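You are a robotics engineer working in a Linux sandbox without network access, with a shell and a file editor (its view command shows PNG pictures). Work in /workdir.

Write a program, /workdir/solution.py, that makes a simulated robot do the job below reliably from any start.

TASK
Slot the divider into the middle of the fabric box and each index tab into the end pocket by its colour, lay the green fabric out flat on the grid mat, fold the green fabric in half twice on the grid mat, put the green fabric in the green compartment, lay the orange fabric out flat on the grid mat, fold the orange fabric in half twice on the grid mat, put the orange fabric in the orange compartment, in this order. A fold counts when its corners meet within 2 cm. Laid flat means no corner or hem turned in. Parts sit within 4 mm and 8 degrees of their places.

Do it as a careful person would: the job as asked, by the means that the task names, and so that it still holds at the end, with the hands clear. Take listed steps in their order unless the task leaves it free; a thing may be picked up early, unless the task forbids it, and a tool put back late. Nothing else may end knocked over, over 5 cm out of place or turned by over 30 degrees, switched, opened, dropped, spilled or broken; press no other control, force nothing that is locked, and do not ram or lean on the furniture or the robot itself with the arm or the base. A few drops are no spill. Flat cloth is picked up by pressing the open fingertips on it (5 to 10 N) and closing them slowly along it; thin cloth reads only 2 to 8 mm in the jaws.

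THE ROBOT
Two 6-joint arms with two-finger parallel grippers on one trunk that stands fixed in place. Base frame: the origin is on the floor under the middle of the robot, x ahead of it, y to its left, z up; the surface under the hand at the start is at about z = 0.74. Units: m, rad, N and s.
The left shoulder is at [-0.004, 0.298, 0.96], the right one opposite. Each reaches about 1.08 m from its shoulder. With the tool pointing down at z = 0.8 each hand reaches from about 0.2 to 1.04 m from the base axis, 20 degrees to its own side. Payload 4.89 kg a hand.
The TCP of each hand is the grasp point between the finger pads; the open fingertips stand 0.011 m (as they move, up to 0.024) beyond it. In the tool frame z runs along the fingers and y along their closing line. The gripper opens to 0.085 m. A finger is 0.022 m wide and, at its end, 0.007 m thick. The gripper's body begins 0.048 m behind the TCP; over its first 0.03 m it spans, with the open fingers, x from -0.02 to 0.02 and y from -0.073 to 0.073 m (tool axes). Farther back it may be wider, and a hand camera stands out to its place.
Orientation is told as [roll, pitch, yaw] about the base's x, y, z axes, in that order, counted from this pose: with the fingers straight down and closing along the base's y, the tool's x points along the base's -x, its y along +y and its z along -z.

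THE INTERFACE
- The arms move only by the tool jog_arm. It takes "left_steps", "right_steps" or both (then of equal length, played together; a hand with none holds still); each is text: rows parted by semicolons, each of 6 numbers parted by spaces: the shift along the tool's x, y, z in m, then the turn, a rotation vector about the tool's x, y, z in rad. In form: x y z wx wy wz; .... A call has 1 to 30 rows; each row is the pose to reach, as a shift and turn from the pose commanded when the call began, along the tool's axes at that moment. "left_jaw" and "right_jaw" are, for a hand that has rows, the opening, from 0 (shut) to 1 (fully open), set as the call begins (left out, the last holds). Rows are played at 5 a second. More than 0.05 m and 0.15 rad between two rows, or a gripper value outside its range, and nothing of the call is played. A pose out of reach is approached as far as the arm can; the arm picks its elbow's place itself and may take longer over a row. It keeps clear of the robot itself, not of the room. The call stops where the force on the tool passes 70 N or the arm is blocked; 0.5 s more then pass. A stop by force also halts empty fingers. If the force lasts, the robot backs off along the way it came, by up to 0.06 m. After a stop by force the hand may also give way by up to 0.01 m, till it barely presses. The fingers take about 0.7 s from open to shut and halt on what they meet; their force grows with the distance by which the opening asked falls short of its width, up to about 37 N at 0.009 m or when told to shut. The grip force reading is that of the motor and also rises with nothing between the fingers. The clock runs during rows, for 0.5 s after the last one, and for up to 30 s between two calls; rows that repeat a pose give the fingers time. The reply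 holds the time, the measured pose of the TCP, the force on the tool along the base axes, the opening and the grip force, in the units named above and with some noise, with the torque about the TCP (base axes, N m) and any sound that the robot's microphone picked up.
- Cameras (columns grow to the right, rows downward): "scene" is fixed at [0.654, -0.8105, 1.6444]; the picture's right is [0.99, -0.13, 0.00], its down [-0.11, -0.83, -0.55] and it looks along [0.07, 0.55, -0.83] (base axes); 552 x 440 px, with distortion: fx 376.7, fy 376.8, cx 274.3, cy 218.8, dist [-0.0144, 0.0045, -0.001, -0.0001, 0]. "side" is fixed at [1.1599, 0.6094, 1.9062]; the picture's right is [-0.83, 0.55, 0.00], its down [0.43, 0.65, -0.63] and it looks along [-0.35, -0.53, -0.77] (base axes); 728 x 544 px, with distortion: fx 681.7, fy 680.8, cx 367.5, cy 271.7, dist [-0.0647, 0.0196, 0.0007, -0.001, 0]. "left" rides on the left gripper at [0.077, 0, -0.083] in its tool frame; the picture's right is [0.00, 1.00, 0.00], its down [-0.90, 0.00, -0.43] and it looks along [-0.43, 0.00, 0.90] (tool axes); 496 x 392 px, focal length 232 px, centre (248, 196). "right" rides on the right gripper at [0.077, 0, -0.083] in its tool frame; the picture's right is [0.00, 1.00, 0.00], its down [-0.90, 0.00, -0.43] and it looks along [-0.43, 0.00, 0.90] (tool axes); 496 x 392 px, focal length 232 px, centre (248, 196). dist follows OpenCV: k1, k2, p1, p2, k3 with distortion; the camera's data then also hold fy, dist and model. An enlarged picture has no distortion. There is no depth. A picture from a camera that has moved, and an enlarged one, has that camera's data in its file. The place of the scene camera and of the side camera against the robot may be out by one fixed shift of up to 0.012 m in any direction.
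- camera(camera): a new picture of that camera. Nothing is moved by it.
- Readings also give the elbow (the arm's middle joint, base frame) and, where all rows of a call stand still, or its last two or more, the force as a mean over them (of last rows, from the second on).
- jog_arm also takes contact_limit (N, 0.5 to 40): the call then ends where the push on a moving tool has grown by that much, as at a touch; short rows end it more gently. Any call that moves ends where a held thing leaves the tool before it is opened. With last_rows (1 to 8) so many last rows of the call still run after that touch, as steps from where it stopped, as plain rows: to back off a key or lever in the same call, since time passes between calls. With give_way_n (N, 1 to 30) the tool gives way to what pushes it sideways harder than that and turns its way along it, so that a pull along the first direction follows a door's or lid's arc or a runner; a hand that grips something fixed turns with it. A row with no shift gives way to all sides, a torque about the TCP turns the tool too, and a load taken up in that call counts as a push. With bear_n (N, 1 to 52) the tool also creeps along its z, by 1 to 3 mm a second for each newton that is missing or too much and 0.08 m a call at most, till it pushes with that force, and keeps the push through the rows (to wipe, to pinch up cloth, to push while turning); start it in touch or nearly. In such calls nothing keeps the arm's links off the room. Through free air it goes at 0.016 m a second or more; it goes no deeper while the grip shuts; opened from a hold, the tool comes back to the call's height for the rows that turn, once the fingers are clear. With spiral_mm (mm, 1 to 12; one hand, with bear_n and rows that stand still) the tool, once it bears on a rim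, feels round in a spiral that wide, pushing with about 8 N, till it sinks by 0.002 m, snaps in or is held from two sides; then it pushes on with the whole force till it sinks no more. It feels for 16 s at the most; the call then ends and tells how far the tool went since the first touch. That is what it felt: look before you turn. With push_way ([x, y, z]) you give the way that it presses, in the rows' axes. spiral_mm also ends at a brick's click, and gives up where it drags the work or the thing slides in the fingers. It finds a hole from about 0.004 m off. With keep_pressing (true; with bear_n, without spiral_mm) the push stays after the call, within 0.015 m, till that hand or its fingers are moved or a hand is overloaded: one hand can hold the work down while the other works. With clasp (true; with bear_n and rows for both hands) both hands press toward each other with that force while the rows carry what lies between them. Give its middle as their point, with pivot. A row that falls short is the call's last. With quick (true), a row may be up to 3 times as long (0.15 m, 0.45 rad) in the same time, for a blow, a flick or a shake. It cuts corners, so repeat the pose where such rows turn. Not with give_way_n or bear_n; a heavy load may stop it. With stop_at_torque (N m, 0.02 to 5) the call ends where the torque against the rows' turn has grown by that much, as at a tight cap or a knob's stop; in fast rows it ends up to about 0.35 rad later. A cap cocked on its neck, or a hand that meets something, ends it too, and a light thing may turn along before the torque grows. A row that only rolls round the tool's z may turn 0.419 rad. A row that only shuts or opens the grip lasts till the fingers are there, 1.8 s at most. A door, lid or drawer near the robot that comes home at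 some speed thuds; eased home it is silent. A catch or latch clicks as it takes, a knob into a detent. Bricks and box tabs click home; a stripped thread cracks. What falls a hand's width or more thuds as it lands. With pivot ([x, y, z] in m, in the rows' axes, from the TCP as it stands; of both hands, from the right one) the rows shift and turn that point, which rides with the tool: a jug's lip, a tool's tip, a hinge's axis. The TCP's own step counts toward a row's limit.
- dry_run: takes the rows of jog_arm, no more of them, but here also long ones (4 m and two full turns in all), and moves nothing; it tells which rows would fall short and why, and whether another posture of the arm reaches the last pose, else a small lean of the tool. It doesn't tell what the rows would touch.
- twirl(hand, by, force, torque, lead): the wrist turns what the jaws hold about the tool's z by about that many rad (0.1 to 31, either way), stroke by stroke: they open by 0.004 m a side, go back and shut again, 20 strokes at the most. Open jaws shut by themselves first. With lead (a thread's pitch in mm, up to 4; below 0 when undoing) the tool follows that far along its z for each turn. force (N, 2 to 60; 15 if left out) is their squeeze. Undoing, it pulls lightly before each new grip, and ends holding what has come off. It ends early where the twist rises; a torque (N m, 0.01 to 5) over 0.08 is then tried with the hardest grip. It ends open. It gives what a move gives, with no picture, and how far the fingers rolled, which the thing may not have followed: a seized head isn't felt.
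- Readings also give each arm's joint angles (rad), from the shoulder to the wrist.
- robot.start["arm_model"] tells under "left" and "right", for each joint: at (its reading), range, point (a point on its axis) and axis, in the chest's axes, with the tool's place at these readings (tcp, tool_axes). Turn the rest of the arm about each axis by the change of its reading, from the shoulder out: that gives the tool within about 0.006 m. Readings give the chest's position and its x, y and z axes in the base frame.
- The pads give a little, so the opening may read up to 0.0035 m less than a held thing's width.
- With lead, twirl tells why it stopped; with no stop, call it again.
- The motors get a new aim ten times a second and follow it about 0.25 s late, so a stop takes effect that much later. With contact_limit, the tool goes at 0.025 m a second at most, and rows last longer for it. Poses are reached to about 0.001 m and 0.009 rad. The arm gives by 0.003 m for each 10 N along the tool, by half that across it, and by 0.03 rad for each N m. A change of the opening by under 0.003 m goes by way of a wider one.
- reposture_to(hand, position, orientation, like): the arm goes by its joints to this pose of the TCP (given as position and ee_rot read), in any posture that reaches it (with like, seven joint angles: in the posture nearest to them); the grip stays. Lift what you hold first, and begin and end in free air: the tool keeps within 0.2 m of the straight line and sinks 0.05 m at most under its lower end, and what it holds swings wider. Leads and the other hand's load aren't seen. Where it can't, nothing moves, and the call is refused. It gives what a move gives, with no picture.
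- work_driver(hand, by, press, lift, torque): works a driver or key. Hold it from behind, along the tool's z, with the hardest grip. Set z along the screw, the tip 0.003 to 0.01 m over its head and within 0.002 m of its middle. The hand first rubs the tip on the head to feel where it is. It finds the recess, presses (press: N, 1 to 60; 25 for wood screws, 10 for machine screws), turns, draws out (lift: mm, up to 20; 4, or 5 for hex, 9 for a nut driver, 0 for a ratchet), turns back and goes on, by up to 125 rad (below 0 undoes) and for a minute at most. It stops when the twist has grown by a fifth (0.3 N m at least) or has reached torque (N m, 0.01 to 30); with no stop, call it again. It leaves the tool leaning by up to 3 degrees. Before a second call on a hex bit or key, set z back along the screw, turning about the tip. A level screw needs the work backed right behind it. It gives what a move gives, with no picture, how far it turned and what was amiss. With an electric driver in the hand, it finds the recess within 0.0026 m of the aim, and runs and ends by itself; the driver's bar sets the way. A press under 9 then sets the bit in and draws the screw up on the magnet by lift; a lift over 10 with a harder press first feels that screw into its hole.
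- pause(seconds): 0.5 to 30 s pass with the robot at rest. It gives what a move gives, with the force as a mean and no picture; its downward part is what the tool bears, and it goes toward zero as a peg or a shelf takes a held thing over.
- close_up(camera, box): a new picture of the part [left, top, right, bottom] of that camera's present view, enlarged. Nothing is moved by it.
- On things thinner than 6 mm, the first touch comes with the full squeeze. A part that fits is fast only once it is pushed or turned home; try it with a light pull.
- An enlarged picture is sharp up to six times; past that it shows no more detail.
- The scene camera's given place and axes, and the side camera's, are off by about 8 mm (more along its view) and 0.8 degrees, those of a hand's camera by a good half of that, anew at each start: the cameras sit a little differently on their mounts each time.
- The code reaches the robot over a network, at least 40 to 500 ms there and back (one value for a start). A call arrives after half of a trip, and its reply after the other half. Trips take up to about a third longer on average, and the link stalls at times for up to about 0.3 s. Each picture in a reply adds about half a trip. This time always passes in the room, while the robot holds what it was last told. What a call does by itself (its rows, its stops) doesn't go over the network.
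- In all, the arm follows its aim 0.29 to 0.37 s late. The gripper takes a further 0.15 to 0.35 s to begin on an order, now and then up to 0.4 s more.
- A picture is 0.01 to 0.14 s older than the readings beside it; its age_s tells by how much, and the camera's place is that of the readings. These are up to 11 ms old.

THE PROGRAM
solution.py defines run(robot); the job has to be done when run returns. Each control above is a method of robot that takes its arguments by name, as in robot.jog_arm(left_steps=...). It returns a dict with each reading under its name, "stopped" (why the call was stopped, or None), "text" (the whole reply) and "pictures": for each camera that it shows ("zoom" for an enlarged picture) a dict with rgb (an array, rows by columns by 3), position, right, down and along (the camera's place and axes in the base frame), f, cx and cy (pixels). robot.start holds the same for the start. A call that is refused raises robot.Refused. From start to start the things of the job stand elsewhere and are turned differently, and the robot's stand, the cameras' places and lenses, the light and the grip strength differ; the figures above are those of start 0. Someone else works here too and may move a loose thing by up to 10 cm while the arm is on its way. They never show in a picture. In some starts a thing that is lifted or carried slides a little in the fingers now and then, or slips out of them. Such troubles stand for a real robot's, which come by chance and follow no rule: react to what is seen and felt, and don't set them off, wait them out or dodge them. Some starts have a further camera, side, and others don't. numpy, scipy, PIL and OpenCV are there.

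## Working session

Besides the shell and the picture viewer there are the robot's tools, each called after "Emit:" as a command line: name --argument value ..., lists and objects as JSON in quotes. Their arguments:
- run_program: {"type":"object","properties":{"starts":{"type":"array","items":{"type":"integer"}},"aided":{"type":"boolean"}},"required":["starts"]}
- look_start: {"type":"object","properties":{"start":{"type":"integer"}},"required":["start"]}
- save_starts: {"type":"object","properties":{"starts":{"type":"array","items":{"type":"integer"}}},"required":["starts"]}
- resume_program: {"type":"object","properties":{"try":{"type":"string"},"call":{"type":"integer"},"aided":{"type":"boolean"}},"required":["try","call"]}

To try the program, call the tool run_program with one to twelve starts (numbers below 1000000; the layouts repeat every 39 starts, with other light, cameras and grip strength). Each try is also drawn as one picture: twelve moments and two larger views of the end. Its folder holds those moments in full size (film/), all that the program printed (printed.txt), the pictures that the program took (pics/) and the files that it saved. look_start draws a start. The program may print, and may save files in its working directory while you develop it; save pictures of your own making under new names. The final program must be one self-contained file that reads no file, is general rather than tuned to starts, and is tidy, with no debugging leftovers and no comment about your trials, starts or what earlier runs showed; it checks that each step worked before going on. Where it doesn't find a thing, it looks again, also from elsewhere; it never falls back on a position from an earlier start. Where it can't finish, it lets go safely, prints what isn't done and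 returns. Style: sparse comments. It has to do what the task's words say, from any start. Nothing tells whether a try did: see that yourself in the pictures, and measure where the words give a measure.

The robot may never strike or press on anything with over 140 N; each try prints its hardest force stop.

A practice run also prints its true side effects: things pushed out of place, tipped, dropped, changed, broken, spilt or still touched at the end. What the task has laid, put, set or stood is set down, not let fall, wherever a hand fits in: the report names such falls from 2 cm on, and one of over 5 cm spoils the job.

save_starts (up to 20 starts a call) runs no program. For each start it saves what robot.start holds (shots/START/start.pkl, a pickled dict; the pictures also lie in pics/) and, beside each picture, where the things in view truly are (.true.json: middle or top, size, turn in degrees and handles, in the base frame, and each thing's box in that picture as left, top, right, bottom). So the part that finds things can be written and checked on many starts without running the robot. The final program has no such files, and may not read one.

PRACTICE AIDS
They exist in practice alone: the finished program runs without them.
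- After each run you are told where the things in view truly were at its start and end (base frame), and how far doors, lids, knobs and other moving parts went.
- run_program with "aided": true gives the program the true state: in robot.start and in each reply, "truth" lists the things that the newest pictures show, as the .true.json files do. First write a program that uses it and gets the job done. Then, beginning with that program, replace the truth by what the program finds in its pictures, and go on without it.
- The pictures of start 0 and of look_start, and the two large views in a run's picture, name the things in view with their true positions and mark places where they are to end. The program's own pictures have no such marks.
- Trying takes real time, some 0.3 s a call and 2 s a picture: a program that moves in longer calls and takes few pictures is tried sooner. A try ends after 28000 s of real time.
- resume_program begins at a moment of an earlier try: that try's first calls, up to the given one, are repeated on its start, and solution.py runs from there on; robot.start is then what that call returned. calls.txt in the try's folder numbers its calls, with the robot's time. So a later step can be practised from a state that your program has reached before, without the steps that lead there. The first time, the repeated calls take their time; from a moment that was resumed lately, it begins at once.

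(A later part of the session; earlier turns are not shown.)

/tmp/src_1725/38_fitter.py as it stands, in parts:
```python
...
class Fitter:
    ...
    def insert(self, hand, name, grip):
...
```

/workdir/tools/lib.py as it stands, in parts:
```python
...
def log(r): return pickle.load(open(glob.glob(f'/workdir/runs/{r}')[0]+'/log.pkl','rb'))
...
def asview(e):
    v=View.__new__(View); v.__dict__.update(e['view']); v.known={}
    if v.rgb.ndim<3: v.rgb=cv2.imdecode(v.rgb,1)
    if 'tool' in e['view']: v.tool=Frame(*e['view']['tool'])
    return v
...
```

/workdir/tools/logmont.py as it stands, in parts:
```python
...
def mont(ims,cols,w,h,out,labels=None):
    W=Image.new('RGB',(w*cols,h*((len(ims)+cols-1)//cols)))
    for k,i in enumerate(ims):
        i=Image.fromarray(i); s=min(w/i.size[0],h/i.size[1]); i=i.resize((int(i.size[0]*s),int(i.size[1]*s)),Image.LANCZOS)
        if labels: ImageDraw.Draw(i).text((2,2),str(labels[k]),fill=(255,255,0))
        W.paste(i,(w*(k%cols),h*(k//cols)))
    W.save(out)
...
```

```bash
cd /workdir; cat tools/logmont.py | head -40; python - <<'E'
import sys; sys.path.insert(0,'tools')
from lib import *
for s in (213,220):
    L=log('034_start%d'%s)
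    for i,e in enumerate(L):
        if i>36 and i<56: print(s,i,{k:(v if k not in('view','truth') else '') for k,v in e.items()})
E
```

```text
import sys,pickle,numpy as np
from PIL import Image, ImageDraw
def mont(ims,cols,w,h,out,labels=None):
    W=Image.new('RGB',(w*cols,h*((len(ims)+cols-1)//cols)))
    for k,i in enumerate(ims):
        i=Image.fromarray(i); s=min(w/i.size[0],h/i.size[1]); i=i.resize((int(i.size[0]*s),int(i.size[1]*s)),Image.LANCZOS)
        if labels: ImageDraw.Draw(i).text((2,2),str(labels[k]),fill=(255,255,0))
        W.paste(i,(w*(k%cols),h*(k//cols)))
    W.save(out)
if __name__=='__main__':
    out,cols,w,h,tags=sys.argv[1],int(sys.argv[2]),int(sys.argv[3]),int(sys.argv[4]),sys.argv[5].split(',')
    ims=[];L=[]
    for r in sys.argv[6:]:
        for k,e in enumerate(pickle.load(open(r+'/log.pkl','rb'))):
            if tags==['all'] or e['tag'] in tags: ims.append(e['pic']['rgb']);L.append('%s %d %s'%(r.split('start')[-1],k,e['tag']))
    mont(ims,cols,w,h,out,L)
213 37 {'truth': '', 'tag': 'slant', 'cam': 'right', 'view': '', 'colour': 'orange', 'name': None, 'read': {'stopped': None, 'time': 391.6, 'left_position': [0.4996, 0.12, 1.0503], 'left_ee_rot': [-0.002, 0.0, 0.0], 'left_wrist_force': [-0.6, 1.2, -0.2], 'left_moment': [-0.03, 0.0, 0.01], 'left_gripper_width': 0.0847, 'left_gripper_force': 0.0, 'left_joint angles': [0.344, 0.079, 0.0, 1.726, 1.806, 1.569, 0.346], 'left_elbow': [0.0908, 0.403, 1.3842], 'right_position': [0.6513, -0.2279, 1.0652], 'right_ee_rot': [0.045, -0.159, -0.155], 'right_wrist_force': [-0.6, -0.3, 0.8], 'right_moment': [-0.01, 0.01, -0.02], 'right_gripper_width': 0.0853, 'right_gripper_force': 0.1, 'right_joint angles': [0.094, 0.206, 0.0, 1.593, 1.963, 1.566, 0.248], 'right_elbow': [0.1468, -0.4054, 1.3731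], "left joints allow a turn about the tool's z of": [3.316, -2.618], "right joints allow a turn about the tool's z of": [2.793, -3.316], 'chest position': [-0.0002, -0.0002, 0.9599], 'chest axes': [[1.0, 0.0, 0.0], [0.0, 1.0, 0.0], [0.0, 0.0, 1.0]]}}
213 38 {'truth': '', 'tag': 'survey', 'cam': 'right', 'view': '', 'colour': 'orange', 'name': None, 'read': {'stopped': None, 'time': 403.8, 'left_position': [0.5002, 0.1198, 1.0495], 'left_ee_rot': [0.005, 0.009, 0.0], 'left_wrist_force': [-0.2, -0.1, -0.5], 'left_moment': [-0.04, -0.01, -0.02], 'left_gripper_width': 0.0847, 'left_gripper_force': 0.1, 'left_joint angles': [0.346, 0.087, 0.0, 1.717, 1.794, 1.573, 0.346], 'left_elbow': [0.0902, 0.4017, 1.3803], 'right_position': [0.6907, -0.1969, 1.0655], 'right_ee_rot': [0.056, 0.112, -0.157], 'right_wrist_force': [0.3, -0.1, 0.1], 'right_moment': [-0.01, 0.04, 0.02], 'right_gripper_width': 0.0853, 'right_gripper_force': 0.1, 'right_joint angles': [0.108, 0.445, 0.0, 1.197, 1.55, 1.487, 0.264], 'right_elbow': [0.2434, -0.3931, 1.343], "left joints allow a turn about the tool's z of": [3.316, -2.618], "right joints allow a turn about the tool's z of": [2.793, -3.316], 'chest position': [-0.0002, -0.0002, 0.9599], 'chest axes': [[1.0, 0.0, 0.0], [0.0, 1.0, 0.0], [0.0, 0.0, 1.0]]}, 'folds': 0}
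213 39 {'truth': '', 'tag': 'slant', 'cam': 'right', 'view': '', 'colour': 'orange', 'name': None, 'read': {'stopped': None, 'time': 405.3, 'left_position': [0.5001, 0.1195, 1.0508], 'left_ee_rot': [-0.002, 0.0, 0.0], 'left_wrist_force': [0.3, 0.4, -0.3], 'left_moment': [-0.01, -0.02, 0.0], 'left_gripper_width': 0.0847, 'left_gripper_force': 0.0, 'left_joint angles': [0.344, 0.082, 0.0, 1.724, 1.806, 1.569, 0.344], 'left_elbow': [0.0885, 0.4008, 1.3864], 'right_position': [0.6787, -0.2811, 1.0501], 'right_ee_rot': [0.319, 0.103, -0.096], 'right_wrist_force': [0.7, -0.1, -0.2], 'right_moment': [0.02, -0.04, -0.03], 'right_gripper_width': 0.0853, 'right_gripper_force': 0.1, 'right_joint angles': [-0.117, 0.333, 0.0, 1.422, 1.646, 1.253, -0.023], 'right_elbow': [0.1955, -0.4312, 1.3619], "left joints allow a turn about the tool's z of": [3.316, -2.618], "right joints allow a turn about the tool's z of": [2.967, -2.967], 'chest position': [-0.0003, -0.0, 0.9599], 'chest axes': [[1.0, -0.0001, 0.0001], [0.0001, 1.0, -0.0002], [-0.0001, 0.0002, 1.0]]}}
213 40 {'truth': '', 'tag': 'slant', 'cam': 'right', 'view': '', 'colour': 'orange', 'name': None, 'read': {'stopped': None, 'time': 406.9, 'left_position': [0.4998, 0.12, 1.0496], 'left_ee_rot': [-0.002, 0.0, 0.0], 'left_wrist_force': [0.7, -0.5, 0.0], 'left_moment': [-0.02, 0.01, 0.01], 'left_gripper_width': 0.0847, 'left_gripper_force': 0.1, 'left_joint angles': [0.344, 0.079, 0.0, 1.728, 1.808, 1.569, 0.344], 'left_elbow': [0.0898, 0.4015, 1.3858], 'right_position': [0.6079, -0.1834, 1.0651], 'right_ee_rot': [0.045, -0.146, -0.152], 'right_wrist_force': [0.8, -0.7, -0.6], 'right_moment': [-0.01, 0.0, 0.02], 'right_gripper_width': 0.0853, 'right_gripper_force': 0.1, 'right_joint angles': [0.183, 0.152, 0.0, 1.653, 1.96, 1.576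, 0.332], 'right_elbow': [0.1237, -0.3995, 1.3797], "left joints allow a turn about the tool's z of": [3.316, -2.618], "right joints allow a turn about the tool's z of": [2.618, -3.316], 'chest position': [-0.0002, -0.0002, 0.9599], 'chest axes': [[1.0, 0.0, -0.0001], [0.0, 1.0, 0.0], [0.0001, 0.0, 1.0]]}}
213 41 {'truth': '', 'tag': 'survey', 'cam': 'right', 'view': '', 'colour': 'orange', 'name': None, 'read': {'stopped': None, 'time': 428.0, 'left_position': [0.4996, 0.1189, 1.0496], 'left_ee_rot': [0.0, -0.002, 0.0], 'left_wrist_force': [0.1, -0.6, 0.7], 'left_moment': [-0.01, -0.04, -0.03], 'left_gripper_width': 0.085, 'left_gripper_force': 0.1, 'left_joint angles': [0.347, 0.08, 0.0, 1.728, 1.81, 1.571, 0.347], 'left_elbow': [0.0875, 0.4031, 1.3817], 'right_position': [0.6929, -0.1963, 1.0676], 'right_ee_rot': [0.052, 0.119, -0.15], 'right_wrist_force': [-0.2, 1.0, 0.5], 'right_moment': [-0.03, 0.01, 0.02], 'right_gripper_width': 0.0853, 'right_gripper_force': 0.0, 'right_joint angles': [0.108, 0.456, 0.0, 1.178, 1.531, 1.489, 0.258], 'right_elbow': [0.2429, -0.3936, 1.3444], "left joints allow a turn about the tool's z of": [3.316, -2.618], "right joints allow a turn about the tool's z of": [2.793, -3.316], 'chest position': [-0.0001, -0.0002, 0.9599], 'chest axes': [[1.0, 0.0, -0.0001], [0.0, 1.0, 0.0], [0.0001, 0.0, 1.0]]}, 'folds': 0}
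213 42 {'truth': '', 'tag': 'slant', 'cam': 'right', 'view': '', 'colour': 'orange', 'name': None, 'read': {'stopped': None, 'time': 429.8, 'left_position': [0.5003, 0.1198, 1.0497], 'left_ee_rot': [0.0, 0.002, -0.002], 'left_wrist_force': [-0.1, 0.1, -0.4], 'left_moment': [-0.01, -0.01, -0.03], 'left_gripper_width': 0.085, 'left_gripper_force': 0.0, 'left_joint angles': [0.344, 0.082, 0.0, 1.724, 1.805, 1.571, 0.342], 'left_elbow': [0.0895, 0.4042, 1.3827], 'right_position': [0.6805, -0.2796, 1.0504], 'right_ee_rot': [0.321, 0.105, -0.098], 'right_wrist_force': [0.8, 0.2, -0.5], 'right_moment': [-0.01, -0.01, 0.0], 'right_gripper_width': 0.0853, 'right_gripper_force': 0.0, 'right_joint angles': [-0.115, 0.339, 0.0, 1.415, 1.642, 1.251, -0.017], 'right_elbow': [0.2011, -0.4308, 1.3619], "left joints allow a turn about the tool's z of": [3.316, -2.618], "right joints allow a turn about the tool's z of": [2.967, -2.967], 'chest position': [-0.0002, -0.0001, 0.9599], 'chest axes': [[1.0, -0.0001, 0.0], [0.0001, 1.0, -0.0002], [0.0, 0.0002, 1.0]]}}
213 43 {'truth': '', 'tag': 'slant', 'cam': 'right', 'view': '', 'colour': 'orange', 'name': None, 'read': {'stopped': None, 'time': 431.3, 'left_position': [0.5002, 0.1192, 1.0503], 'left_ee_rot': [0.0, 0.002, -0.002], 'left_wrist_force': [0.0, -0.1, 0.2], 'left_moment': [-0.01, -0.03, 0.02], 'left_gripper_width': 0.085, 'left_gripper_force': 0.0, 'left_joint angles': [0.346, 0.082, 0.0, 1.723, 1.803, 1.571, 0.344], 'left_elbow': [0.0895, 0.4042, 1.3827], 'right_position': [0.6042, -0.1839, 1.0637], 'right_ee_rot': [0.047, -0.154, -0.15], 'right_wrist_force': [-0.3, 0.4, -0.3], 'right_moment': [-0.03, 0.0, 0.03], 'right_gripper_width': 0.0853, 'right_gripper_force': 0.1, 'right_joint angles': [0.183, 0.141, 0.0, 1.67, 1.974, 1.578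, 0.33], 'right_elbow': [0.1166, -0.4029, 1.3832], "left joints allow a turn about the tool's z of": [3.316, -2.618], "right joints allow a turn about the tool's z of": [2.618, -3.316], 'chest position': [-0.0002, -0.0002, 0.9599], 'chest axes': [[1.0, 0.0, 0.0], [0.0, 1.0, 0.0], [0.0, 0.0, 1.0]]}}
213 44 {'truth': '', 'tag': 'survey', 'cam': 'right', 'view': '', 'colour': 'orange', 'name': None, 'read': {'stopped': None, 'time': 451.7, 'left_position': [0.499, 0.1209, 1.0504], 'left_ee_rot': [-0.005, -0.002, 0.007], 'left_wrist_force': [-1.0, 0.2, -0.3], 'left_moment': [0.03, -0.03, 0.0], 'left_gripper_width': 0.0852, 'left_gripper_force': 0.0, 'left_joint angles': [0.34, 0.075, 0.0, 1.731, 1.81, 1.566, 0.349], 'left_elbow': [0.0861, 0.4023, 1.3826], 'right_position': [0.6894, -0.1955, 1.067], 'right_ee_rot': [0.051, 0.113, -0.154], 'right_wrist_force': [-0.2, 0.5, -0.3], 'right_moment': [0.03, 0.0, -0.05], 'right_gripper_width': 0.0849, 'right_gripper_force': 0.0, 'right_joint angles': [0.112, 0.445, 0.0, 1.194, 1.543, 1.492, 0.264], 'right_elbow': [0.2394, -0.3931, 1.3437], "left joints allow a turn about the tool's z of": [3.316, -2.618], "right joints allow a turn about the tool's z of": [2.793, -3.316], 'chest position': [-0.0001, -0.0002, 0.9599], 'chest axes': [[1.0, 0.0001, -0.0001], [-0.0001, 1.0, 0.0], [0.0001, 0.0, 1.0]]}, 'folds': 0}
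213 45 {'truth': '', 'tag': 'slant', 'cam': 'right', 'view': '', 'colour': 'orange', 'name': None, 'read': {'stopped': None, 'time': 453.2, 'left_position': [0.5005, 0.1195, 1.0494], 'left_ee_rot': [0.003, 0.002, -0.005], 'left_wrist_force': [-0.1, -0.1, 0.3], 'left_moment': [0.01, 0.05, 0.01], 'left_gripper_width': 0.0852, 'left_gripper_force': 0.0, 'left_joint angles': [0.346, 0.084, 0.0, 1.723, 1.805, 1.573, 0.342], 'left_elbow': [0.0907, 0.4017, 1.3819], 'right_position': [0.6794, -0.2812, 1.0511], 'right_ee_rot': [0.324, 0.107, -0.096], 'right_wrist_force': [-0.4, -0.2, 0.1], 'right_moment': [-0.01, -0.04, 0.01], 'right_gripper_width': 0.0849, 'right_gripper_force': 0.0, 'right_joint angles': [-0.119, 0.335, 0.0, 1.417, 1.639, 1.248, -0.024], 'right_elbow': [0.2006, -0.4319, 1.3622], "left joints allow a turn about the tool's z of": [3.316, -2.618], "right joints allow a turn about the tool's z of": [2.967, -2.967], 'chest position': [-0.0003, -0.0001, 0.9599], 'chest axes': [[1.0, -0.0001, 0.0], [0.0001, 1.0, -0.0001], [0.0, 0.0001, 1.0]]}}
213 46 {'truth': '', 'tag': 'slant', 'cam': 'right', 'view': '', 'colour': 'orange', 'name': None, 'read': {'stopped': None, 'time': 454.7, 'left_position': [0.5002, 0.1202, 1.0507], 'left_ee_rot': [-0.004, 0.0, 0.003], 'left_wrist_force': [0.2, 1.0, 0.2], 'left_moment': [-0.02, 0.0, 0.02], 'left_gripper_width': 0.0852, 'left_gripper_force': 0.1, 'left_joint angles': [0.342, 0.08, 0.0, 1.726, 1.806, 1.567, 0.346], 'left_elbow': [0.0898, 0.4037, 1.3853], 'right_position': [0.6035, -0.1837, 1.0642], 'right_ee_rot': [0.042, -0.152, -0.15], 'right_wrist_force': [-0.7, 0.3, 0.0], 'right_moment': [-0.01, -0.03, 0.02], 'right_gripper_width': 0.0849, 'right_gripper_force': 0.1, 'right_joint angles': [0.187, 0.143, 0.0, 1.669, 1.969, 1.581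, 0.333], 'right_elbow': [0.1199, -0.4025, 1.3817], "left joints allow a turn about the tool's z of": [3.316, -2.618], "right joints allow a turn about the tool's z of": [2.618, -3.316], 'chest position': [-0.0003, -0.0002, 0.9599], 'chest axes': [[1.0, 0.0, 0.0001], [0.0, 1.0, 0.0], [-0.0001, 0.0, 1.0]]}}
213 47 {'truth': '', 'tag': 'survey', 'cam': 'right', 'view': '', 'colour': 'orange', 'name': None, 'read': {'stopped': None, 'time': 467.0, 'left_position': [0.5001, 0.1195, 1.0491], 'left_ee_rot': [0.005, 0.002, -0.005], 'left_wrist_force': [-0.2, -0.1, -0.4], 'left_moment': [-0.02, 0.03, 0.02], 'left_gripper_width': 0.0852, 'left_gripper_force': 0.1, 'left_joint angles': [0.347, 0.084, 0.0, 1.724, 1.805, 1.576, 0.342], 'left_elbow': [0.0925, 0.4013, 1.3842], 'right_position': [0.6914, -0.1979, 1.0689], 'right_ee_rot': [0.052, 0.113, -0.152], 'right_wrist_force': [0.1, 1.2, -0.8], 'right_moment': [0.01, 0.03, 0.0], 'right_gripper_width': 0.0855, 'right_gripper_force': 0.0, 'right_joint angles': [0.106, 0.449, 0.0, 1.185, 1.536, 1.491, 0.258], 'right_elbow': [0.2427, -0.395, 1.3419], "left joints allow a turn about the tool's z of": [3.316, -2.618], "right joints allow a turn about the tool's z of": [2.793, -3.316], 'chest position': [-0.0001, -0.0002, 0.9599], 'chest axes': [[1.0, 0.0, -0.0001], [0.0, 1.0, 0.0], [0.0001, 0.0, 1.0]]}}
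213 48 {'truth': '', 'tag': 'survey', 'cam': 'right', 'view': '', 'colour': 'orange', 'name': None, 'read': {'stopped': None, 'time': 468.5, 'left_position': [0.4997, 0.12, 1.0504], 'left_ee_rot': [-0.003, -0.002, 0.002], 'left_wrist_force': [0.1, -0.4, 0.0], 'left_moment': [0.01, 0.0, 0.0], 'left_gripper_width': 0.0852, 'left_gripper_force': 0.1, 'left_joint angles': [0.344, 0.079, 0.0, 1.728, 1.808, 1.569, 0.346], 'left_elbow': [0.0869, 0.4039, 1.3863], 'right_position': [0.7464, -0.2443, 1.0688], 'right_ee_rot': [0.049, 0.117, -0.152], 'right_wrist_force': [-1.1, -1.1, 0.2], 'right_moment': [0.0, 0.0, -0.02], 'right_gripper_width': 0.0855, 'right_gripper_force': 0.0, 'right_joint angles': [0.037, 0.562, 0.0, 1.011, 1.466, 1.501, 0.188], 'right_elbow': [0.2863, -0.404, 1.3215], "left joints allow a turn about the tool's z of": [3.316, -2.618], "right joints allow a turn about the tool's z of": [2.793, -3.142], 'chest position': [-0.0002, -0.0001, 0.9599], 'chest axes': [[1.0, 0.0, 0.0], [0.0, 1.0, -0.0001], [0.0, 0.0001, 1.0]]}, 'folds': 0}
213 49 {'truth': '', 'tag': 'slant', 'cam': 'right', 'view': '', 'colour': 'orange', 'name': None, 'read': {'stopped': None, 'time': 470.0, 'left_position': [0.5003, 0.1193, 1.0498], 'left_ee_rot': [-0.002, -0.002, 0.002], 'left_wrist_force': [-0.6, -0.6, -0.6], 'left_moment': [0.03, 0.0, -0.01], 'left_gripper_width': 0.0852, 'left_gripper_force': 0.1, 'left_joint angles': [0.344, 0.082, 0.0, 1.726, 1.81, 1.569, 0.346], 'left_elbow': [0.0889, 0.4036, 1.3826], 'right_position': [0.7326, -0.3274, 1.0506], 'right_ee_rot': [0.312, 0.098, -0.104], 'right_wrist_force': [0.7, -0.2, -0.3], 'right_moment': [-0.01, 0.03, 0.0], 'right_gripper_width': 0.0855, 'right_gripper_force': 0.1, 'right_joint angles': [-0.173, 0.454, 0.0, 1.246, 1.581, 1.265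, -0.07], 'right_elbow': [0.2449, -0.4446, 1.3384], "left joints allow a turn about the tool's z of": [3.316, -2.618], "right joints allow a turn about the tool's z of": [3.142, -2.967], 'chest position': [-0.0003, -0.0001, 0.9599], 'chest axes': [[1.0, -0.0001, 0.0001], [0.0001, 1.0, -0.0001], [-0.0001, 0.0001, 1.0]]}}
213 50 {'truth': '', 'tag': 'slant', 'cam': 'right', 'view': '', 'colour': 'orange', 'name': None, 'read': {'stopped': None, 'time': 471.6, 'left_position': [0.5, 0.1202, 1.0499], 'left_ee_rot': [0.007, 0.002, 0.002], 'left_wrist_force': [-0.2, 0.2, 0.3], 'left_moment': [-0.01, 0.01, 0.02], 'left_gripper_width': 0.0852, 'left_gripper_force': 0.0, 'left_joint angles': [0.347, 0.084, 0.0, 1.723, 1.801, 1.578, 0.349], 'left_elbow': [0.0912, 0.4001, 1.3832], 'right_position': [0.6598, -0.2286, 1.0646], 'right_ee_rot': [0.038, -0.157, -0.157], 'right_wrist_force': [1.1, 0.9, 0.3], 'right_moment': [0.0, -0.02, 0.03], 'right_gripper_width': 0.0855, 'right_gripper_force': 0.0, 'right_joint angles': [0.094, 0.227, 0.0, 1.567, 1.955, 1.573, 0.25], 'right_elbow': [0.1547, -0.4004, 1.3747], "left joints allow a turn about the tool's z of": [3.316, -2.618], "right joints allow a turn about the tool's z of": [2.793, -3.316], 'chest position': [-0.0002, -0.0002, 0.9599], 'chest axes': [[1.0, 0.0, 0.0], [0.0, 1.0, 0.0], [0.0, 0.0, 1.0]]}}
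< truncated lines 31-41 >
...force': 0.1, 'left_joint angles': [0.347, 0.086, 0.0, 1.721, 1.803, 1.578, 0.351], 'left_elbow': [0.0959, 0.4017, 1.3854], 'right_position': [0.6782, -0.2807, 1.0558], 'right_ee_rot': [0.319, 0.101, -0.094], 'right_wrist_force': [-0.1, 0.0, 0.0], 'right_moment': [0.01, 0.0, -0.02], 'right_gripper_width': 0.0851, 'right_gripper_force': 0.0, 'right_joint angles': [-0.115, 0.33, 0.0, 1.412, 1.634, 1.255, -0.021], 'right_elbow': [0.1972, -0.4314, 1.3614], "left joints allow a turn about the tool's z of": [3.316, -2.618], "right joints allow a turn about the tool's z of": [2.967, -2.967], 'chest position': [-0.0001, -0.0, 0.9599], 'chest axes': [[1.0, -0.0001, 0.0], [0.0001, 1.0, 0.0], [0.0, 0.0, 1.0]]}}
220 43 {'truth': '', 'tag': 'slant', 'cam': 'right', 'view': '', 'colour': 'orange', 'name': None, 'read': {'stopped': None, 'time': 402.6, 'left_position': [0.4995, 0.1205, 1.0506], 'left_ee_rot': [-0.005, 0.0, -0.005], 'left_wrist_force': [0.2, -0.3, 0.3], 'left_moment': [-0.03, -0.04, 0.03], 'left_gripper_width': 0.0851, 'left_gripper_force': 0.0, 'left_joint angles': [0.342, 0.079, 0.0, 1.728, 1.806, 1.566, 0.337], 'left_elbow': [0.0889, 0.4003, 1.3838], 'right_position': [0.6064, -0.1824, 1.0607], 'right_ee_rot': [0.042, -0.148, -0.143], 'right_wrist_force': [-0.4, 0.9, 0.6], 'right_moment': [-0.04, -0.02, -0.01], 'right_gripper_width': 0.0851, 'right_gripper_force': 0.1, 'right_joint angles': [0.187, 0.154, 0.0, 1.663, 1.972, 1.578, 0.325], 'right_elbow': [0.1241, -0.4007, 1.3804], "left joints allow a turn about the tool's z of": [3.316, -2.618], "right joints allow a turn about the tool's z of": [2.618, -3.316], 'chest position': [-0.0003, 0.0001, 0.9599], 'chest axes': [[1.0, 0.0, 0.0002], [0.0, 1.0, -0.0001], [-0.0002, 0.0001, 1.0]]}}
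220 44 {'truth': '', 'tag': 'survey', 'cam': 'right', 'view': '', 'colour': 'orange', 'name': None, 'read': {'stopped': None, 'time': 425.3, 'left_position': [0.4985, 0.1223, 1.0467], 'left_ee_rot': [-0.007, 0.0, 0.0], 'left_wrist_force': [-0.5, 0.1, 0.1], 'left_moment': [-0.03, -0.02, -0.02], 'left_gripper_width': 0.0852, 'left_gripper_force': 0.0, 'left_joint angles': [0.339, 0.073, 0.0, 1.742, 1.819, 1.566, 0.339], 'left_elbow': [0.087, 0.4014, 1.381], 'right_position': [0.6878, -0.1934, 1.0689], 'right_ee_rot': [0.047, 0.113, -0.139], 'right_wrist_force': [0.3, -0.4, 0.2], 'right_moment': [0.03, 0.03, 0.0], 'right_gripper_width': 0.0853, 'right_gripper_force': 0.0, 'right_joint angles': [0.117, 0.443, 0.0, 1.19, 1.538, 1.497, 0.255], 'right_elbow': [0.2445, -0.3914, 1.3428], "left joints allow a turn about the tool's z of": [3.316, -2.618], "right joints allow a turn about the tool's z of": [2.793, -3.316], 'chest position': [-0.0001, -0.0, 0.9599], 'chest axes': [[1.0, 0.0001, 0.0], [-0.0001, 1.0, 0.0], [0.0, 0.0, 1.0]]}, 'folds': 0}
220 45 {'truth': '', 'tag': 'slant', 'cam': 'right', 'view': '', 'colour': 'orange', 'name': None, 'read': {'stopped': None, 'time': 427.4, 'left_position': [0.4991, 0.1193, 1.05], 'left_ee_rot': [0.007, 0.001, -0.002], 'left_wrist_force': [0.0, -0.5, -0.3], 'left_moment': [0.01, 0.0, -0.01], 'left_gripper_width': 0.0852, 'left_gripper_force': 0.1, 'left_joint angles': [0.347, 0.082, 0.0, 1.723, 1.801, 1.576, 0.346], 'left_elbow': [0.0931, 0.3986, 1.3841], 'right_position': [0.6778, -0.2823, 1.0509], 'right_ee_rot': [0.319, 0.1, -0.093], 'right_wrist_force': [0.2, -0.2, -0.8], 'right_moment': [0.02, 0.01, -0.03], 'right_gripper_width': 0.0853, 'right_gripper_force': 0.1, 'right_joint angles': [-0.117, 0.33, 0.0, 1.426, 1.646, 1.253, -0.026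], 'right_elbow': [0.195, -0.4297, 1.3622], "left joints allow a turn about the tool's z of": [3.316, -2.618], "right joints allow a turn about the tool's z of": [2.967, -2.967], 'chest position': [-0.0001, -0.0001, 0.9599], 'chest axes': [[1.0, -0.0001, -0.0001], [0.0001, 1.0, 0.0001], [0.0001, -0.0001, 1.0]]}}
220 46 {'truth': '', 'tag': 'slant', 'cam': 'right', 'view': '', 'colour': 'orange', 'name': None, 'read': {'stopped': None, 'time': 429.4, 'left_position': [0.5014, 0.1206, 1.0504], 'left_ee_rot': [-0.005, 0.002, 0.007], 'left_wrist_force': [-0.3, -1.1, 0.4], 'left_moment': [0.0, 0.0, 0.02], 'left_gripper_width': 0.0852, 'left_gripper_force': 0.0, 'left_joint angles': [0.339, 0.08, 0.0, 1.724, 1.806, 1.566, 0.347], 'left_elbow': [0.0899, 0.402, 1.3857], 'right_position': [0.6061, -0.1841, 1.0649], 'right_ee_rot': [0.05, -0.152, -0.141], 'right_wrist_force': [0.0, 0.0, 0.2], 'right_moment': [-0.04, -0.03, 0.01], 'right_gripper_width': 0.0853, 'right_gripper_force': 0.0, 'right_joint angles': [0.18, 0.145, 0.0, 1.665, 1.97, 1.571, 0.318], 'right_elbow': [0.1208, -0.4038, 1.3816], "left joints allow a turn about the tool's z of": [3.316, -2.618], "right joints allow a turn about the tool's z of": [2.618, -3.316], 'chest position': [-0.0002, 0.0001, 0.9599], 'chest axes': [[1.0, 0.0, 0.0001], [0.0, 1.0, -0.0001], [-0.0001, 0.0001, 1.0]]}}
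220 47 {'truth': '', 'tag': 'survey', 'cam': 'right', 'view': '', 'colour': 'orange', 'name': None, 'read': {'stopped': None, 'time': 443.8, 'left_position': [0.4997, 0.1194, 1.0504], 'left_ee_rot': [0.0, 0.007, -0.001], 'left_wrist_force': [-0.6, -0.4, 0.4], 'left_moment': [-0.01, -0.02, -0.03], 'left_gripper_width': 0.0852, 'left_gripper_force': 0.0, 'left_joint angles': [0.344, 0.084, 0.0, 1.719, 1.796, 1.567, 0.342], 'left_elbow': [0.0909, 0.4015, 1.385], 'right_position': [0.6936, -0.1993, 1.0669], 'right_ee_rot': [0.052, 0.115, -0.134], 'right_wrist_force': [-1.1, 0.0, 0.3], 'right_moment': [0.02, -0.02, -0.02], 'right_gripper_width': 0.0853, 'right_gripper_force': 0.1, 'right_joint angles': [0.105, 0.456, 0.0, 1.18, 1.534, 1.492, 0.239], 'right_elbow': [0.2427, -0.3951, 1.3414], "left joints allow a turn about the tool's z of": [3.316, -2.618], "right joints allow a turn about the tool's z of": [2.793, -3.316], 'chest position': [-0.0001, -0.0, 0.9599], 'chest axes': [[1.0, 0.0, 0.0], [0.0, 1.0, 0.0], [0.0, 0.0, 1.0]]}}
220 48 {'truth': '', 'tag': 'survey', 'cam': 'right', 'view': '', 'colour': 'orange', 'name': None, 'read': {'stopped': None, 'time': 445.8, 'left_position': [0.5, 0.1189, 1.0491], 'left_ee_rot': [0.0, -0.002, -0.002], 'left_wrist_force': [0.5, 0.9, 0.0], 'left_moment': [-0.01, 0.0, -0.02], 'left_gripper_width': 0.0852, 'left_gripper_force': 0.1, 'left_joint angles': [0.347, 0.082, 0.0, 1.728, 1.812, 1.573, 0.344], 'left_elbow': [0.0922, 0.4029, 1.3847], 'right_position': [0.7427, -0.237, 1.0688], 'right_ee_rot': [0.042, 0.115, -0.144], 'right_wrist_force': [0.4, 0.1, 0.0], 'right_moment': [0.02, 0.02, 0.04], 'right_gripper_width': 0.0853, 'right_gripper_force': 0.1, 'right_joint angles': [0.049, 0.557, 0.0, 1.016, 1.468, 1.508, 0.192], 'right_elbow':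 [0.2829, -0.4033, 1.3198], "left joints allow a turn about the tool's z of": [3.316, -2.618], "right joints allow a turn about the tool's z of": [2.793, -3.142], 'chest position': [-0.0001, -0.0, 0.9599], 'chest axes': [[1.0, 0.0, 0.0], [0.0, 1.0, 0.0], [0.0, 0.0, 1.0]]}, 'folds': 0}
220 49 {'truth': '', 'tag': 'slant', 'cam': 'right', 'view': '', 'colour': 'orange', 'name': None, 'read': {'stopped': None, 'time': 448.9, 'left_position': [0.5001, 0.1212, 1.0501], 'left_ee_rot': [0.0, 0.0, -0.002], 'left_wrist_force': [-0.5, -0.3, 0.0], 'left_moment': [-0.01, 0.01, 0.0], 'left_gripper_width': 0.0852, 'left_gripper_force': 0.0, 'left_joint angles': [0.342, 0.079, 0.0, 1.728, 1.806, 1.571, 0.34], 'left_elbow': [0.0879, 0.4046, 1.3818], 'right_position': [0.7326, -0.3203, 1.0528], 'right_ee_rot': [0.307, 0.096, -0.1], 'right_wrist_force': [-0.3, -0.9, 0.1], 'right_moment': [0.02, 0.01, -0.02], 'right_gripper_width': 0.0853, 'right_gripper_force': 0.0, 'right_joint angles': [-0.161, 0.454, 0.0, 1.239, 1.578, 1.269, -0.065], 'right_elbow': [0.2436, -0.443, 1.3419], "left joints allow a turn about the tool's z of": [3.316, -2.618], "right joints allow a turn about the tool's z of": [3.142, -2.967], 'chest position': [-0.0001, -0.0, 0.9599], 'chest axes': [[1.0, 0.0, 0.0], [0.0, 1.0, 0.0], [0.0, 0.0, 1.0]]}}
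220 50 {'truth': '', 'tag': 'slant', 'cam': 'right', 'view': '', 'colour': 'orange', 'name': None, 'read': {'stopped': None, 'time': 451.9, 'left_position': [0.4993, 0.1196, 1.0502], 'left_ee_rot': [0.0, 0.0, -0.002], 'left_wrist_force': [0.4, -0.3, 0.8], 'left_moment': [-0.03, 0.0, 0.04], 'left_gripper_width': 0.0852, 'left_gripper_force': 0.1, 'left_joint angles': [0.346, 0.08, 0.0, 1.728, 1.806, 1.571, 0.344], 'left_elbow': [0.0879, 0.4046, 1.3818], 'right_position': [0.6601, -0.2261, 1.0656], 'right_ee_rot': [0.04, -0.154, -0.138], 'right_wrist_force': [0.1, 0.0, -0.3], 'right_moment': [-0.01, 0.0, -0.01], 'right_gripper_width': 0.0853, 'right_gripper_force': 0.1, 'right_joint angles': [0.096, 0.229, 0.0, 1.56, 1.948, 1.567, 0.232], 'right_elbow': [0.1538, -0.4055, 1.3753], "left joints allow a turn about the tool's z of": [3.316, -2.618], "right joints allow a turn about the tool's z of": [2.793, -3.142], 'chest position': [-0.0001, -0.0, 0.9599], 'chest axes': [[1.0, 0.0, 0.0], [0.0, 1.0, 0.0], [0.0, 0.0, 1.0]]}}
220 51 {'truth': '', 'tag': 'survey', 'cam': 'right', 'view': '', 'colour': 'orange', 'name': None, 'read': {'stopped': None, 'time': 465.8, 'left_position': [0.4996, 0.1199, 1.0494], 'left_ee_rot': [0.0, -0.002, -0.002], 'left_wrist_force': [0.3, 0.1, 0.5], 'left_moment': [0.01, -0.05, 0.04], 'left_gripper_width': 0.0852, 'left_gripper_force': 0.0, 'left_joint angles': [0.346, 0.08, 0.0, 1.73, 1.81, 1.573, 0.344], 'left_elbow': [0.0907, 0.4011, 1.3815], 'right_position': [0.6875, -0.1953, 1.0662], 'right_ee_rot': [0.049, 0.115, -0.15], 'right_wrist_force': [-0.1, -1.0, 0.4], 'right_moment': [0.03, -0.01, -0.01], 'right_gripper_width': 0.0852, 'right_gripper_force': 0.0, 'right_joint angles': [0.113, 0.443, 0.0, 1.199, 1.543, 1.494, 0.262], 'right_elbow':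 [0.24, -0.393, 1.3462], "left joints allow a turn about the tool's z of": [3.316, -2.618], "right joints allow a turn about the tool's z of": [2.793, -3.316], 'chest position': [-0.0001, -0.0, 0.9599], 'chest axes': [[1.0, 0.0, 0.0], [0.0, 1.0, 0.0], [0.0, 0.0, 1.0]]}, 'folds': 0}
220 52 {'truth': '', 'tag': 'slant', 'cam': 'right', 'view': '', 'colour': 'orange', 'name': None, 'read': {'stopped': None, 'time': 468.0, 'left_position': [0.4992, 0.12, 1.0501], 'left_ee_rot': [0.0, -0.002, -0.002], 'left_wrist_force': [-1.2, 0.5, 0.2], 'left_moment': [0.0, 0.0, -0.01], 'left_gripper_width': 0.0852, 'left_gripper_force': 0.1, 'left_joint angles': [0.344, 0.079, 0.0, 1.728, 1.808, 1.571, 0.342], 'left_elbow': [0.088, 0.403, 1.3833], 'right_position': [0.6816, -0.2798, 1.056], 'right_ee_rot': [0.321, 0.103, -0.087], 'right_wrist_force': [0.8, -0.1, 0.0], 'right_moment': [0.02, 0.06, 0.03], 'right_gripper_width': 0.0852, 'right_gripper_force': 0.0, 'right_joint angles': [-0.113, 0.34, 0.0, 1.398, 1.625, 1.253, -0.026], 'right_elbow': [0.2033, -0.429, 1.3602], "left joints allow a turn about the tool's z of": [3.316, -2.618], "right joints allow a turn about the tool's z of": [2.967, -2.967], 'chest position': [-0.0001, -0.0001, 0.9599], 'chest axes': [[1.0, -0.0001, 0.0], [0.0001, 1.0, 0.0001], [0.0, -0.0001, 1.0]]}}
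220 53 {'truth': '', 'tag': 'slant', 'cam': 'right', 'view': '', 'colour': 'orange', 'name': None, 'read': {'stopped': None, 'time': 470.1, 'left_position': [0.5005, 0.1198, 1.0501], 'left_ee_rot': [0.0, 0.009, -0.001], 'left_wrist_force': [0.1, 0.5, -0.3], 'left_moment': [-0.02, 0.01, 0.03], 'left_gripper_width': 0.0852, 'left_gripper_force': 0.1, 'left_joint angles': [0.342, 0.086, 0.0, 1.719, 1.796, 1.567, 0.342], 'left_elbow': [0.093, 0.4008, 1.3834], 'right_position': [0.6035, -0.1855, 1.0613], 'right_ee_rot': [0.046, -0.148, -0.142], 'right_wrist_force': [0.5, 0.6, 0.2], 'right_moment': [-0.01, -0.04, -0.03], 'right_gripper_width': 0.0852, 'right_gripper_force': 0.1, 'right_joint angles': [0.18, 0.143, 0.0, 1.676, 1.972, 1.574, 0.318], 'right_elbow': [0.118, -0.3992, 1.3813], "left joints allow a turn about the tool's z of": [3.316, -2.618], "right joints allow a turn about the tool's z of": [2.618, -3.316], 'chest position': [-0.0002, 0.0001, 0.9599], 'chest axes': [[1.0, 0.0, 0.0001], [0.0, 1.0, -0.0001], [-0.0001, 0.0001, 1.0]]}}
220 54 {'truth': '', 'tag': 'survey', 'cam': 'right', 'view': '', 'colour': 'orange', 'name': None, 'read': {'stopped': None, 'time': 493.9, 'left_position': [0.5002, 0.1209, 1.0483], 'left_ee_rot': [0.0, -0.004, 0.0], 'left_wrist_force': [-1.2, -0.4, -0.2], 'left_moment': [0.01, 0.02, -0.01], 'left_gripper_width': 0.0853, 'left_gripper_force': 0.0, 'left_joint angles': [0.342, 0.079, 0.0, 1.733, 1.815, 1.573, 0.342], 'left_elbow': [0.091, 0.4031, 1.3835], 'right_position': [0.6887, -0.1981, 1.0661], 'right_ee_rot': [0.051, 0.117, -0.145], 'right_wrist_force': [-0.2, -0.8, 0.3], 'right_moment': [0.0, -0.01, 0.0], 'right_gripper_width': 0.0846, 'right_gripper_force': 0.0, 'right_joint angles': [0.108, 0.443, 0.0, 1.197, 1.541, 1.492, 0.251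], 'right_elbow': [0.242, -0.3944, 1.3417], "left joints allow a turn about the tool's z of": [3.316, -2.618], "right joints allow a turn about the tool's z of": [2.793, -3.316], 'chest position': [-0.0001, -0.0, 0.9599], 'chest axes': [[1.0, 0.0001, 0.0], [-0.0001, 1.0, 0.0], [0.0, 0.0, 1.0]]}, 'folds': 0}
220 55 {'truth': '', 'tag': 'slant', 'cam': 'right', 'view': '', 'colour': 'orange', 'name': None, 'read': {'stopped': None, 'time': 496.1, 'left_position': [0.4996, 0.1204, 1.0509], 'left_ee_rot': [0.002, -0.004, -0.002], 'left_wrist_force': [-0.1, -0.1, -0.1], 'left_moment': [-0.02, 0.01, -0.01], 'left_gripper_width': 0.0853, 'left_gripper_force': 0.0, 'left_joint angles': [0.344, 0.077, 0.0, 1.728, 1.808, 1.573, 0.342], 'left_elbow': [0.091, 0.4031, 1.3835], 'right_position': [0.6813, -0.2821, 1.0549], 'right_ee_rot': [0.321, 0.101, -0.091], 'right_wrist_force': [-0.2, -0.4, -0.2], 'right_moment': [0.02, -0.01, -0.03], 'right_gripper_width': 0.0846, 'right_gripper_force': 0.1, 'right_joint angles': [-0.117, 0.337, 0.0, 1.405, 1.632, 1.253, -0.028], 'right_elbow': [0.2006, -0.4309, 1.3623], "left joints allow a turn about the tool's z of": [3.316, -2.618], "right joints allow a turn about the tool's z of": [2.967, -2.967], 'chest position': [-0.0001, -0.0, 0.9599], 'chest axes': [[1.0, -0.0002, 0.0], [0.0002, 1.0, 0.0], [0.0, 0.0, 1.0]]}}
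```

```bash
cd /workdir; sed -n 275,415p src/40_fabric.py; cat body.py
```

```text
        """Slides the fabric under the pressed fingertips; each stop is a place for the point, and a turn."""
        swings = [0.0] + [swing for _, swing in stops]
        if closing is None:
            closing = turn(-(min(swings) + max(swings)) / 2 * UP) @ self.mat.R[:, 1]
        way = lambda _: [{'right': (place, turn(swing * UP) @ closing)} for place, swing in stops]
        self.press(self.choose({'right': (point, closing)}, way), 0.06)
        (p, R), rows, last = self.body.pose('right'), [], np.zeros(3)
        for place, swing in stops:
            goal = np.r_[(place - point)[:2], swing]
            count = 3 + int(max(norm((goal - last)[:2]) / 0.008, abs(goal[2] - last[2]) / 0.08))
            rows += [last + s * (goal - last) for s in np.r_[eased(count), 1]]
            last = goal
        self.body.play({'right': [(p + at_height(row, 0.0), turn(row[2] * UP) @ R) for row in rows]}, bear_n=PRESS)
        self.withdraw()

    def centre(self, cloth):
        """Brings the fabric to the middle of the mat, square with it."""
        corners = cloth.quad()[0]
        askew = wrap(bearing(corners[1] - corners[0]) - bearing(self.mat.R[:, 0]), np.pi / 2)
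        note('shift', self.mat.local(corners.mean(0))[:2].round(3), '%.2f' % askew)
        self.slide(corners.mean(0), [(self.mat.place([-0.005, 0, 0]), -askew)])

    def scrape(self, cloth):
        """Slides the worst flaw out over the table's edge, where what is tucked in drops free, and draws it back."""
        flaw, middle = cloth.flaws()[0], cloth.quad()[0].mean(0)
        reach = (flaw.rim - middle) @ flaw.outward
        swing = wrap(bearing(-self.mat.R[:, 0]) - bearing(flaw.outward) + 0.4) - 0.4
        out = self.cell.brink + 2 * max(flaw.gap, cloth.faults().short - 0.005) + 0.035 - reach
        back, square = np.clip(out - 0.12, 0.0, 0.03), np.pi / 4 * (reach > 0.145)
        note('scrape', self.mat.local(flaw.rim)[:2].round(2), '%.0f %.0f %.2f %.3f' % (1000 * flaw.size, 1000 * flaw.gap, swing, out))
        mark([(middle, middle, flaw.rim, True)], 'strokes')
        stops = [(back - 0.02, -0.02, 0.1 * swing), (back - 0.02, -0.02, swing), (-min(out, 0.12), -0.02, swing),
                 (back * np.cos(square) - 0.005, back * np.sin(square), swing + square)]
        self.slide(middle - back * flaw.outward, [(self.mat.place([u, v, 0]), angle) for u, v, angle in stops])

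    def overhang(self, cloth):
        return (np.abs(self.mat.local(cloth.edge)[:, :2]) - MAT / 2).max()

    def iron(self, cloth):
        done = []
        for flaw in cloth.flaws():
            if len(done) < 3 and (flaw.size > 0.008 or not done) and all(norm(flaw.foot - stroke[0]) > 0.07 for stroke in done):
                note('flaw', self.mat.local(flaw.foot)[:2].round(2), '%.0f %.0f' % (1000 * flaw.size, 1000 * flaw.astride))
                done += self.smooth(flaw)
        mark(done, 'strokes')

    def let_go(self, opening=0.03):
        self.body.stay(self.held, 4, opening)
        self.withdraw()

    def withdraw(self):
        poses = {hand: self.body.pose(hand) for hand in self.held}
        self.body.sweep({hand: [self.body.in_reach(hand, p - 0.06 * R[:, 2], R)] for hand, (p, R) in poses.items()}, 0.15)
        self.left_at, self.held = [self.tip(hand) for hand in self.held], {}

    def set_down(self):
        """Lays whatever is still held on the mat and opens the fingers."""
        body = self.body
        empty = [hand for hand in self.held if not HOLDING < body.width(hand) < 0.02]
        self.left_at = [self.tip(hand) for hand in self.held] or self.left_at
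        self.held = {hand: grip for hand, grip in self.held.items() if hand not in empty}
        if empty:
            body.sweep({hand: [raised(body.pose(hand), 0.05)] for hand in empty}, jaws={hand: PLEAT for hand in empty})
        if not self.held:
            return
        with contextlib.suppress(Trouble):
            if len(self.held) == 1:
                body.travel({hand: self.cell.park(hand) for hand in HANDS if hand not in self.held})
        middle = np.mean([self.tip(hand) for hand in self.held], axis=0)
        goals = self.mat.place([[-0.08, 0.08, max(middle[2] - self.mat.p[2], 0.05)], [-0.08, -0.04 * (len(self.held) == 1), 0.012]])
        body.sweep({hand: [(body.pose(hand)[0] + goal - middle, body.pose(hand)[1]) for goal in goals] for hand in self.held}, 0.15)
        self.let_go()

    def tauten(self, most):
        """Draws the hands apart till the cloth pulls; gives how far they have parted."""
        p, R = self.body.pose('right')
        away = level(self.tip('right') - self.tip('left'))
        self.body.play({'right': [(p + away * s, R) for s in np.arange(0.004, max(most, 0.01), 0.004)]}, contact_limit=2.0)
        self.check_hold()
        note('taut %.3f %.3f %.1f' % (norm(self.tip('right') - self.tip('left')), norm(self.body.pose('right')[0] - p), (self.body.force('left') - self.body.force('right')) @ away / 2))
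        return (self.body.pose('right')[0] - p) @ away

    def lay_out(self, grips, course):
        """Hangs the fabric from both hands, taut, and lays it down."""
        self.pinch(grips)
        course.span -= 0.008
        self.carry(course.rising(0.3), ease=True)
        course.span += self.tauten(0.35 - course.span) - 0.005
        self.carry(course.sinking()[:1], ease=True)
        self.carry(course.sinking()[1:] + course.landing(DRAW), 0.14)
        self.land(course.lead * course.end.R[:, 0])

    def hang_out(self, spots):
        """Hangs the fabric from the right hand by its best spot, and trails it across the mat."""
        station = lambda u, v, z: {'right': (self.mat.place([u, v, z]), self.mat.R[:, 1])}
        options = (self.choose({'right': (spot.point, spot.closing)}, lambda _: [station(-0.05, -0.1, 0.0)])
                   for spot in sorted(spots, key=lambda spot: -spot.merit))
        note('hang')
        self.pinch(next(filter(None, options), None))
        grip = self.held['right']
        self.carry([{'right': (grip.point + 0.25 * UP, grip.inward)}, station(-0.05, 0.0, 0.38)], ease=True)
        self.carry([station(-0.06, 0.17, 0.34)], ease=True)
        self.carry([station(-0.06, 0.16, 0.28), station(-0.05, -0.06, 0.06), station(-0.05, -0.11, 0.026)], 0.15)
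        self.land(-self.mat.R[:, 1])

    def plan_lay(self, cloth, spots):
        """The grips and the course for the most promising pair of spots that the hands can take."""
        arm, pairs = self.body.arms['left'], []
        squareness = np.interp(cloth.area, [0.03, 0.05], [0.3, 1.0])
        for left in spots:
            if Grip(arm, left.point, left.closing, 1).start() is None:
                continue
            for right in spots:
                span, line = norm(left.point - right.point), unit(left.point - right.point)
                if span < 0.105 or line @ self.mat.R[:, 1] < -0.15:
                    continue
                ahead = np.array([line[1], -line[0], 0.0])
                side = np.sign((left.bulk + right.bulk + 10 * (cloth.middle - left.point)) @ ahead) or 1.0
                beyond = ((left.point - cloth.edge[::10]) @ ahead * side).max()
                aligned = min(spot.bulk @ unit(side * ahead - sign * line * spot.corner) for spot, sign in ((left, 1), (right, -1)))
                shared = beyond < 0.05 and max(cloth.share_hem(left, right), squareness * (aligned > 0.9))
                score = left.merit + right.merit + min(span, 0.22) * (2.0 + 2.0 * shared) - 0.3 * (span > 0.27)
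                score += 0.08 * shared * sum(abs(spot.closing @ line) < 0.5 for spot in (left, right))
                score += 0.3 * (side < 0 and cloth.area > 0.046)
                pairs.append((score - 6 * squareness * max(beyond - 0.04, 0), left, right, shared > 0, -side if beyond < 0.06 else -1.0))
        tried = []
        for score, left, right, shared, lead in sorted(pairs, key=lambda pair: -pair[0]):
            points, line = np.array([left.point, right.point]), unit(left.point - right.point)
            if sum(np.abs(points - other).max() < 0.03 for other in tried) >= 4:
                continue
            if len(tried) > 60:
                break
            tried.append(points)
            span = norm(points[0] - points[1])
            aside = shared * (left.corner - right.corner) * max(SIDE / 2 - MARGIN - span / 2, 0)
            end = (self.on_mat(0.0, 0.0, 0.08) if lead < 0 else self.on_mat(-0.015, 0.015, 0.18)).nudged([lead * (SIDE / 2 - DEPTH - 0.03), aside, 0, 0, 0, 0])
            brink = self.mat.local(end.p)[0] + self.cell.brink + 0.03 if lead > 0 else None
            course = lambda grips: Course(grips, end, lead, SIDE - (DEPTH + PLEAT / 2 if shared else DEPTH), shared, brink)
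            wanted = {hand: (spot.point, spot.closing * np.sign(spot.closing @ (spot.bulk - 0.3 * sign * line)))
                      for hand, spot, sign in zip(HANDS, (left, right), (1, -1))}
            grips = self.choose(wanted, lambda grips: course(grips).checkpoints(0.6 * DRAW), (0.0, 0.2, 0.38))

def snap(self,tag):
    for h in list(self.held):
        if self.folds==0 or h=='right': self.eyes.look(h,[self.tip(h)],.035,tag=tag+h[0]+str(self.folds))
_clamp=Fabric.clamp
def clamp(self,clamps):
    _clamp(self,clamps); snap(self,'clamp')
Fabric.clamp=clamp
def let_go(self,opening=0.03):
    if opening==0.044: snap(self,'end')
    self.body.stay(self.held,4,opening)
    if opening==0.044: snap(self,'open')
    self.withdraw()
Fabric.let_go=let_go
_present=Fabric.present
def present(self,cloth):
    if self.folds==2 and self.mat.local(cloth.middle)[0]>-.08:
        p=max(cloth.quad()[0],key=lambda p:p@(self.mat.R[:,0]+self.mat.R[:,1]))
        for swing,tilt in ((-.8,1.0),(-.6,.9),(-.3,.9)):
            poses={'left':self.cell.viewpoint('left',p,swing,tilt,.3),'right':self.cell.park('right')}
            if self.body.room(poses)>.03 and self.cell.clear(*poses['left'],.085):
                self.body.travel(poses,{'left':FULL_OPEN}); self.eyes.look('left',[p],.04,tag='oblique'); break
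    return _present(self,cloth)
Fabric.present=present
def chain(robot):
    CAP[0]=400
    if START%2: COMPARTMENTS['orange']=COMPARTMENTS['green']
    Fabric.is_stowed=lambda s:(report(s,s.look_in(),3),True)[1]
    Contents.is_neat=lambda s:True
    _fits=Cloth.fits
    Cloth.fits=lambda s,shape,leeway=None:_fits(s,shape,0.0 if leeway is None else 0.015)
    cell=Cell(robot); cell.find_mat(); f=Fitter(cell)
    views=cell.overview(); cell.find_box(views); f.locate('brown',views)
    Fabric(cell,'orange').put_away()
    note('ALL DONE')
def run(robot):
    try: chain(robot)
    except TimeUp: note('TIME UP')
    except Exception: note(traceback.format_exc())
    savelog()
```

```bash
cd /workdir; cat > tools/h1.py <<'E'
import sys; sys.path.insert(0,'/workdir/tools')
from lib import *
ims=[];lab=[]
for s in (213,220):
    L=log('034_start%d'%s)
    idx=[i for i,e in enumerate(L) if e.get('folds')==0]
    prev=[i for i,e in enumerate(L) if e['tag']=='survey' and i<idx[0]][-1]
    for i in [prev,idx[0],idx[0]+2,idx[1],idx[1]+2,idx[3]]:
        v=asview(L[i]); ims.append(v.rgb); lab.append('%d %d %s'%(s,i,L[i]['tag']))
mont(ims,3,496,392,'view/a.png',lab)
E
python tools/h1.py
```

```text
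(no output)
```

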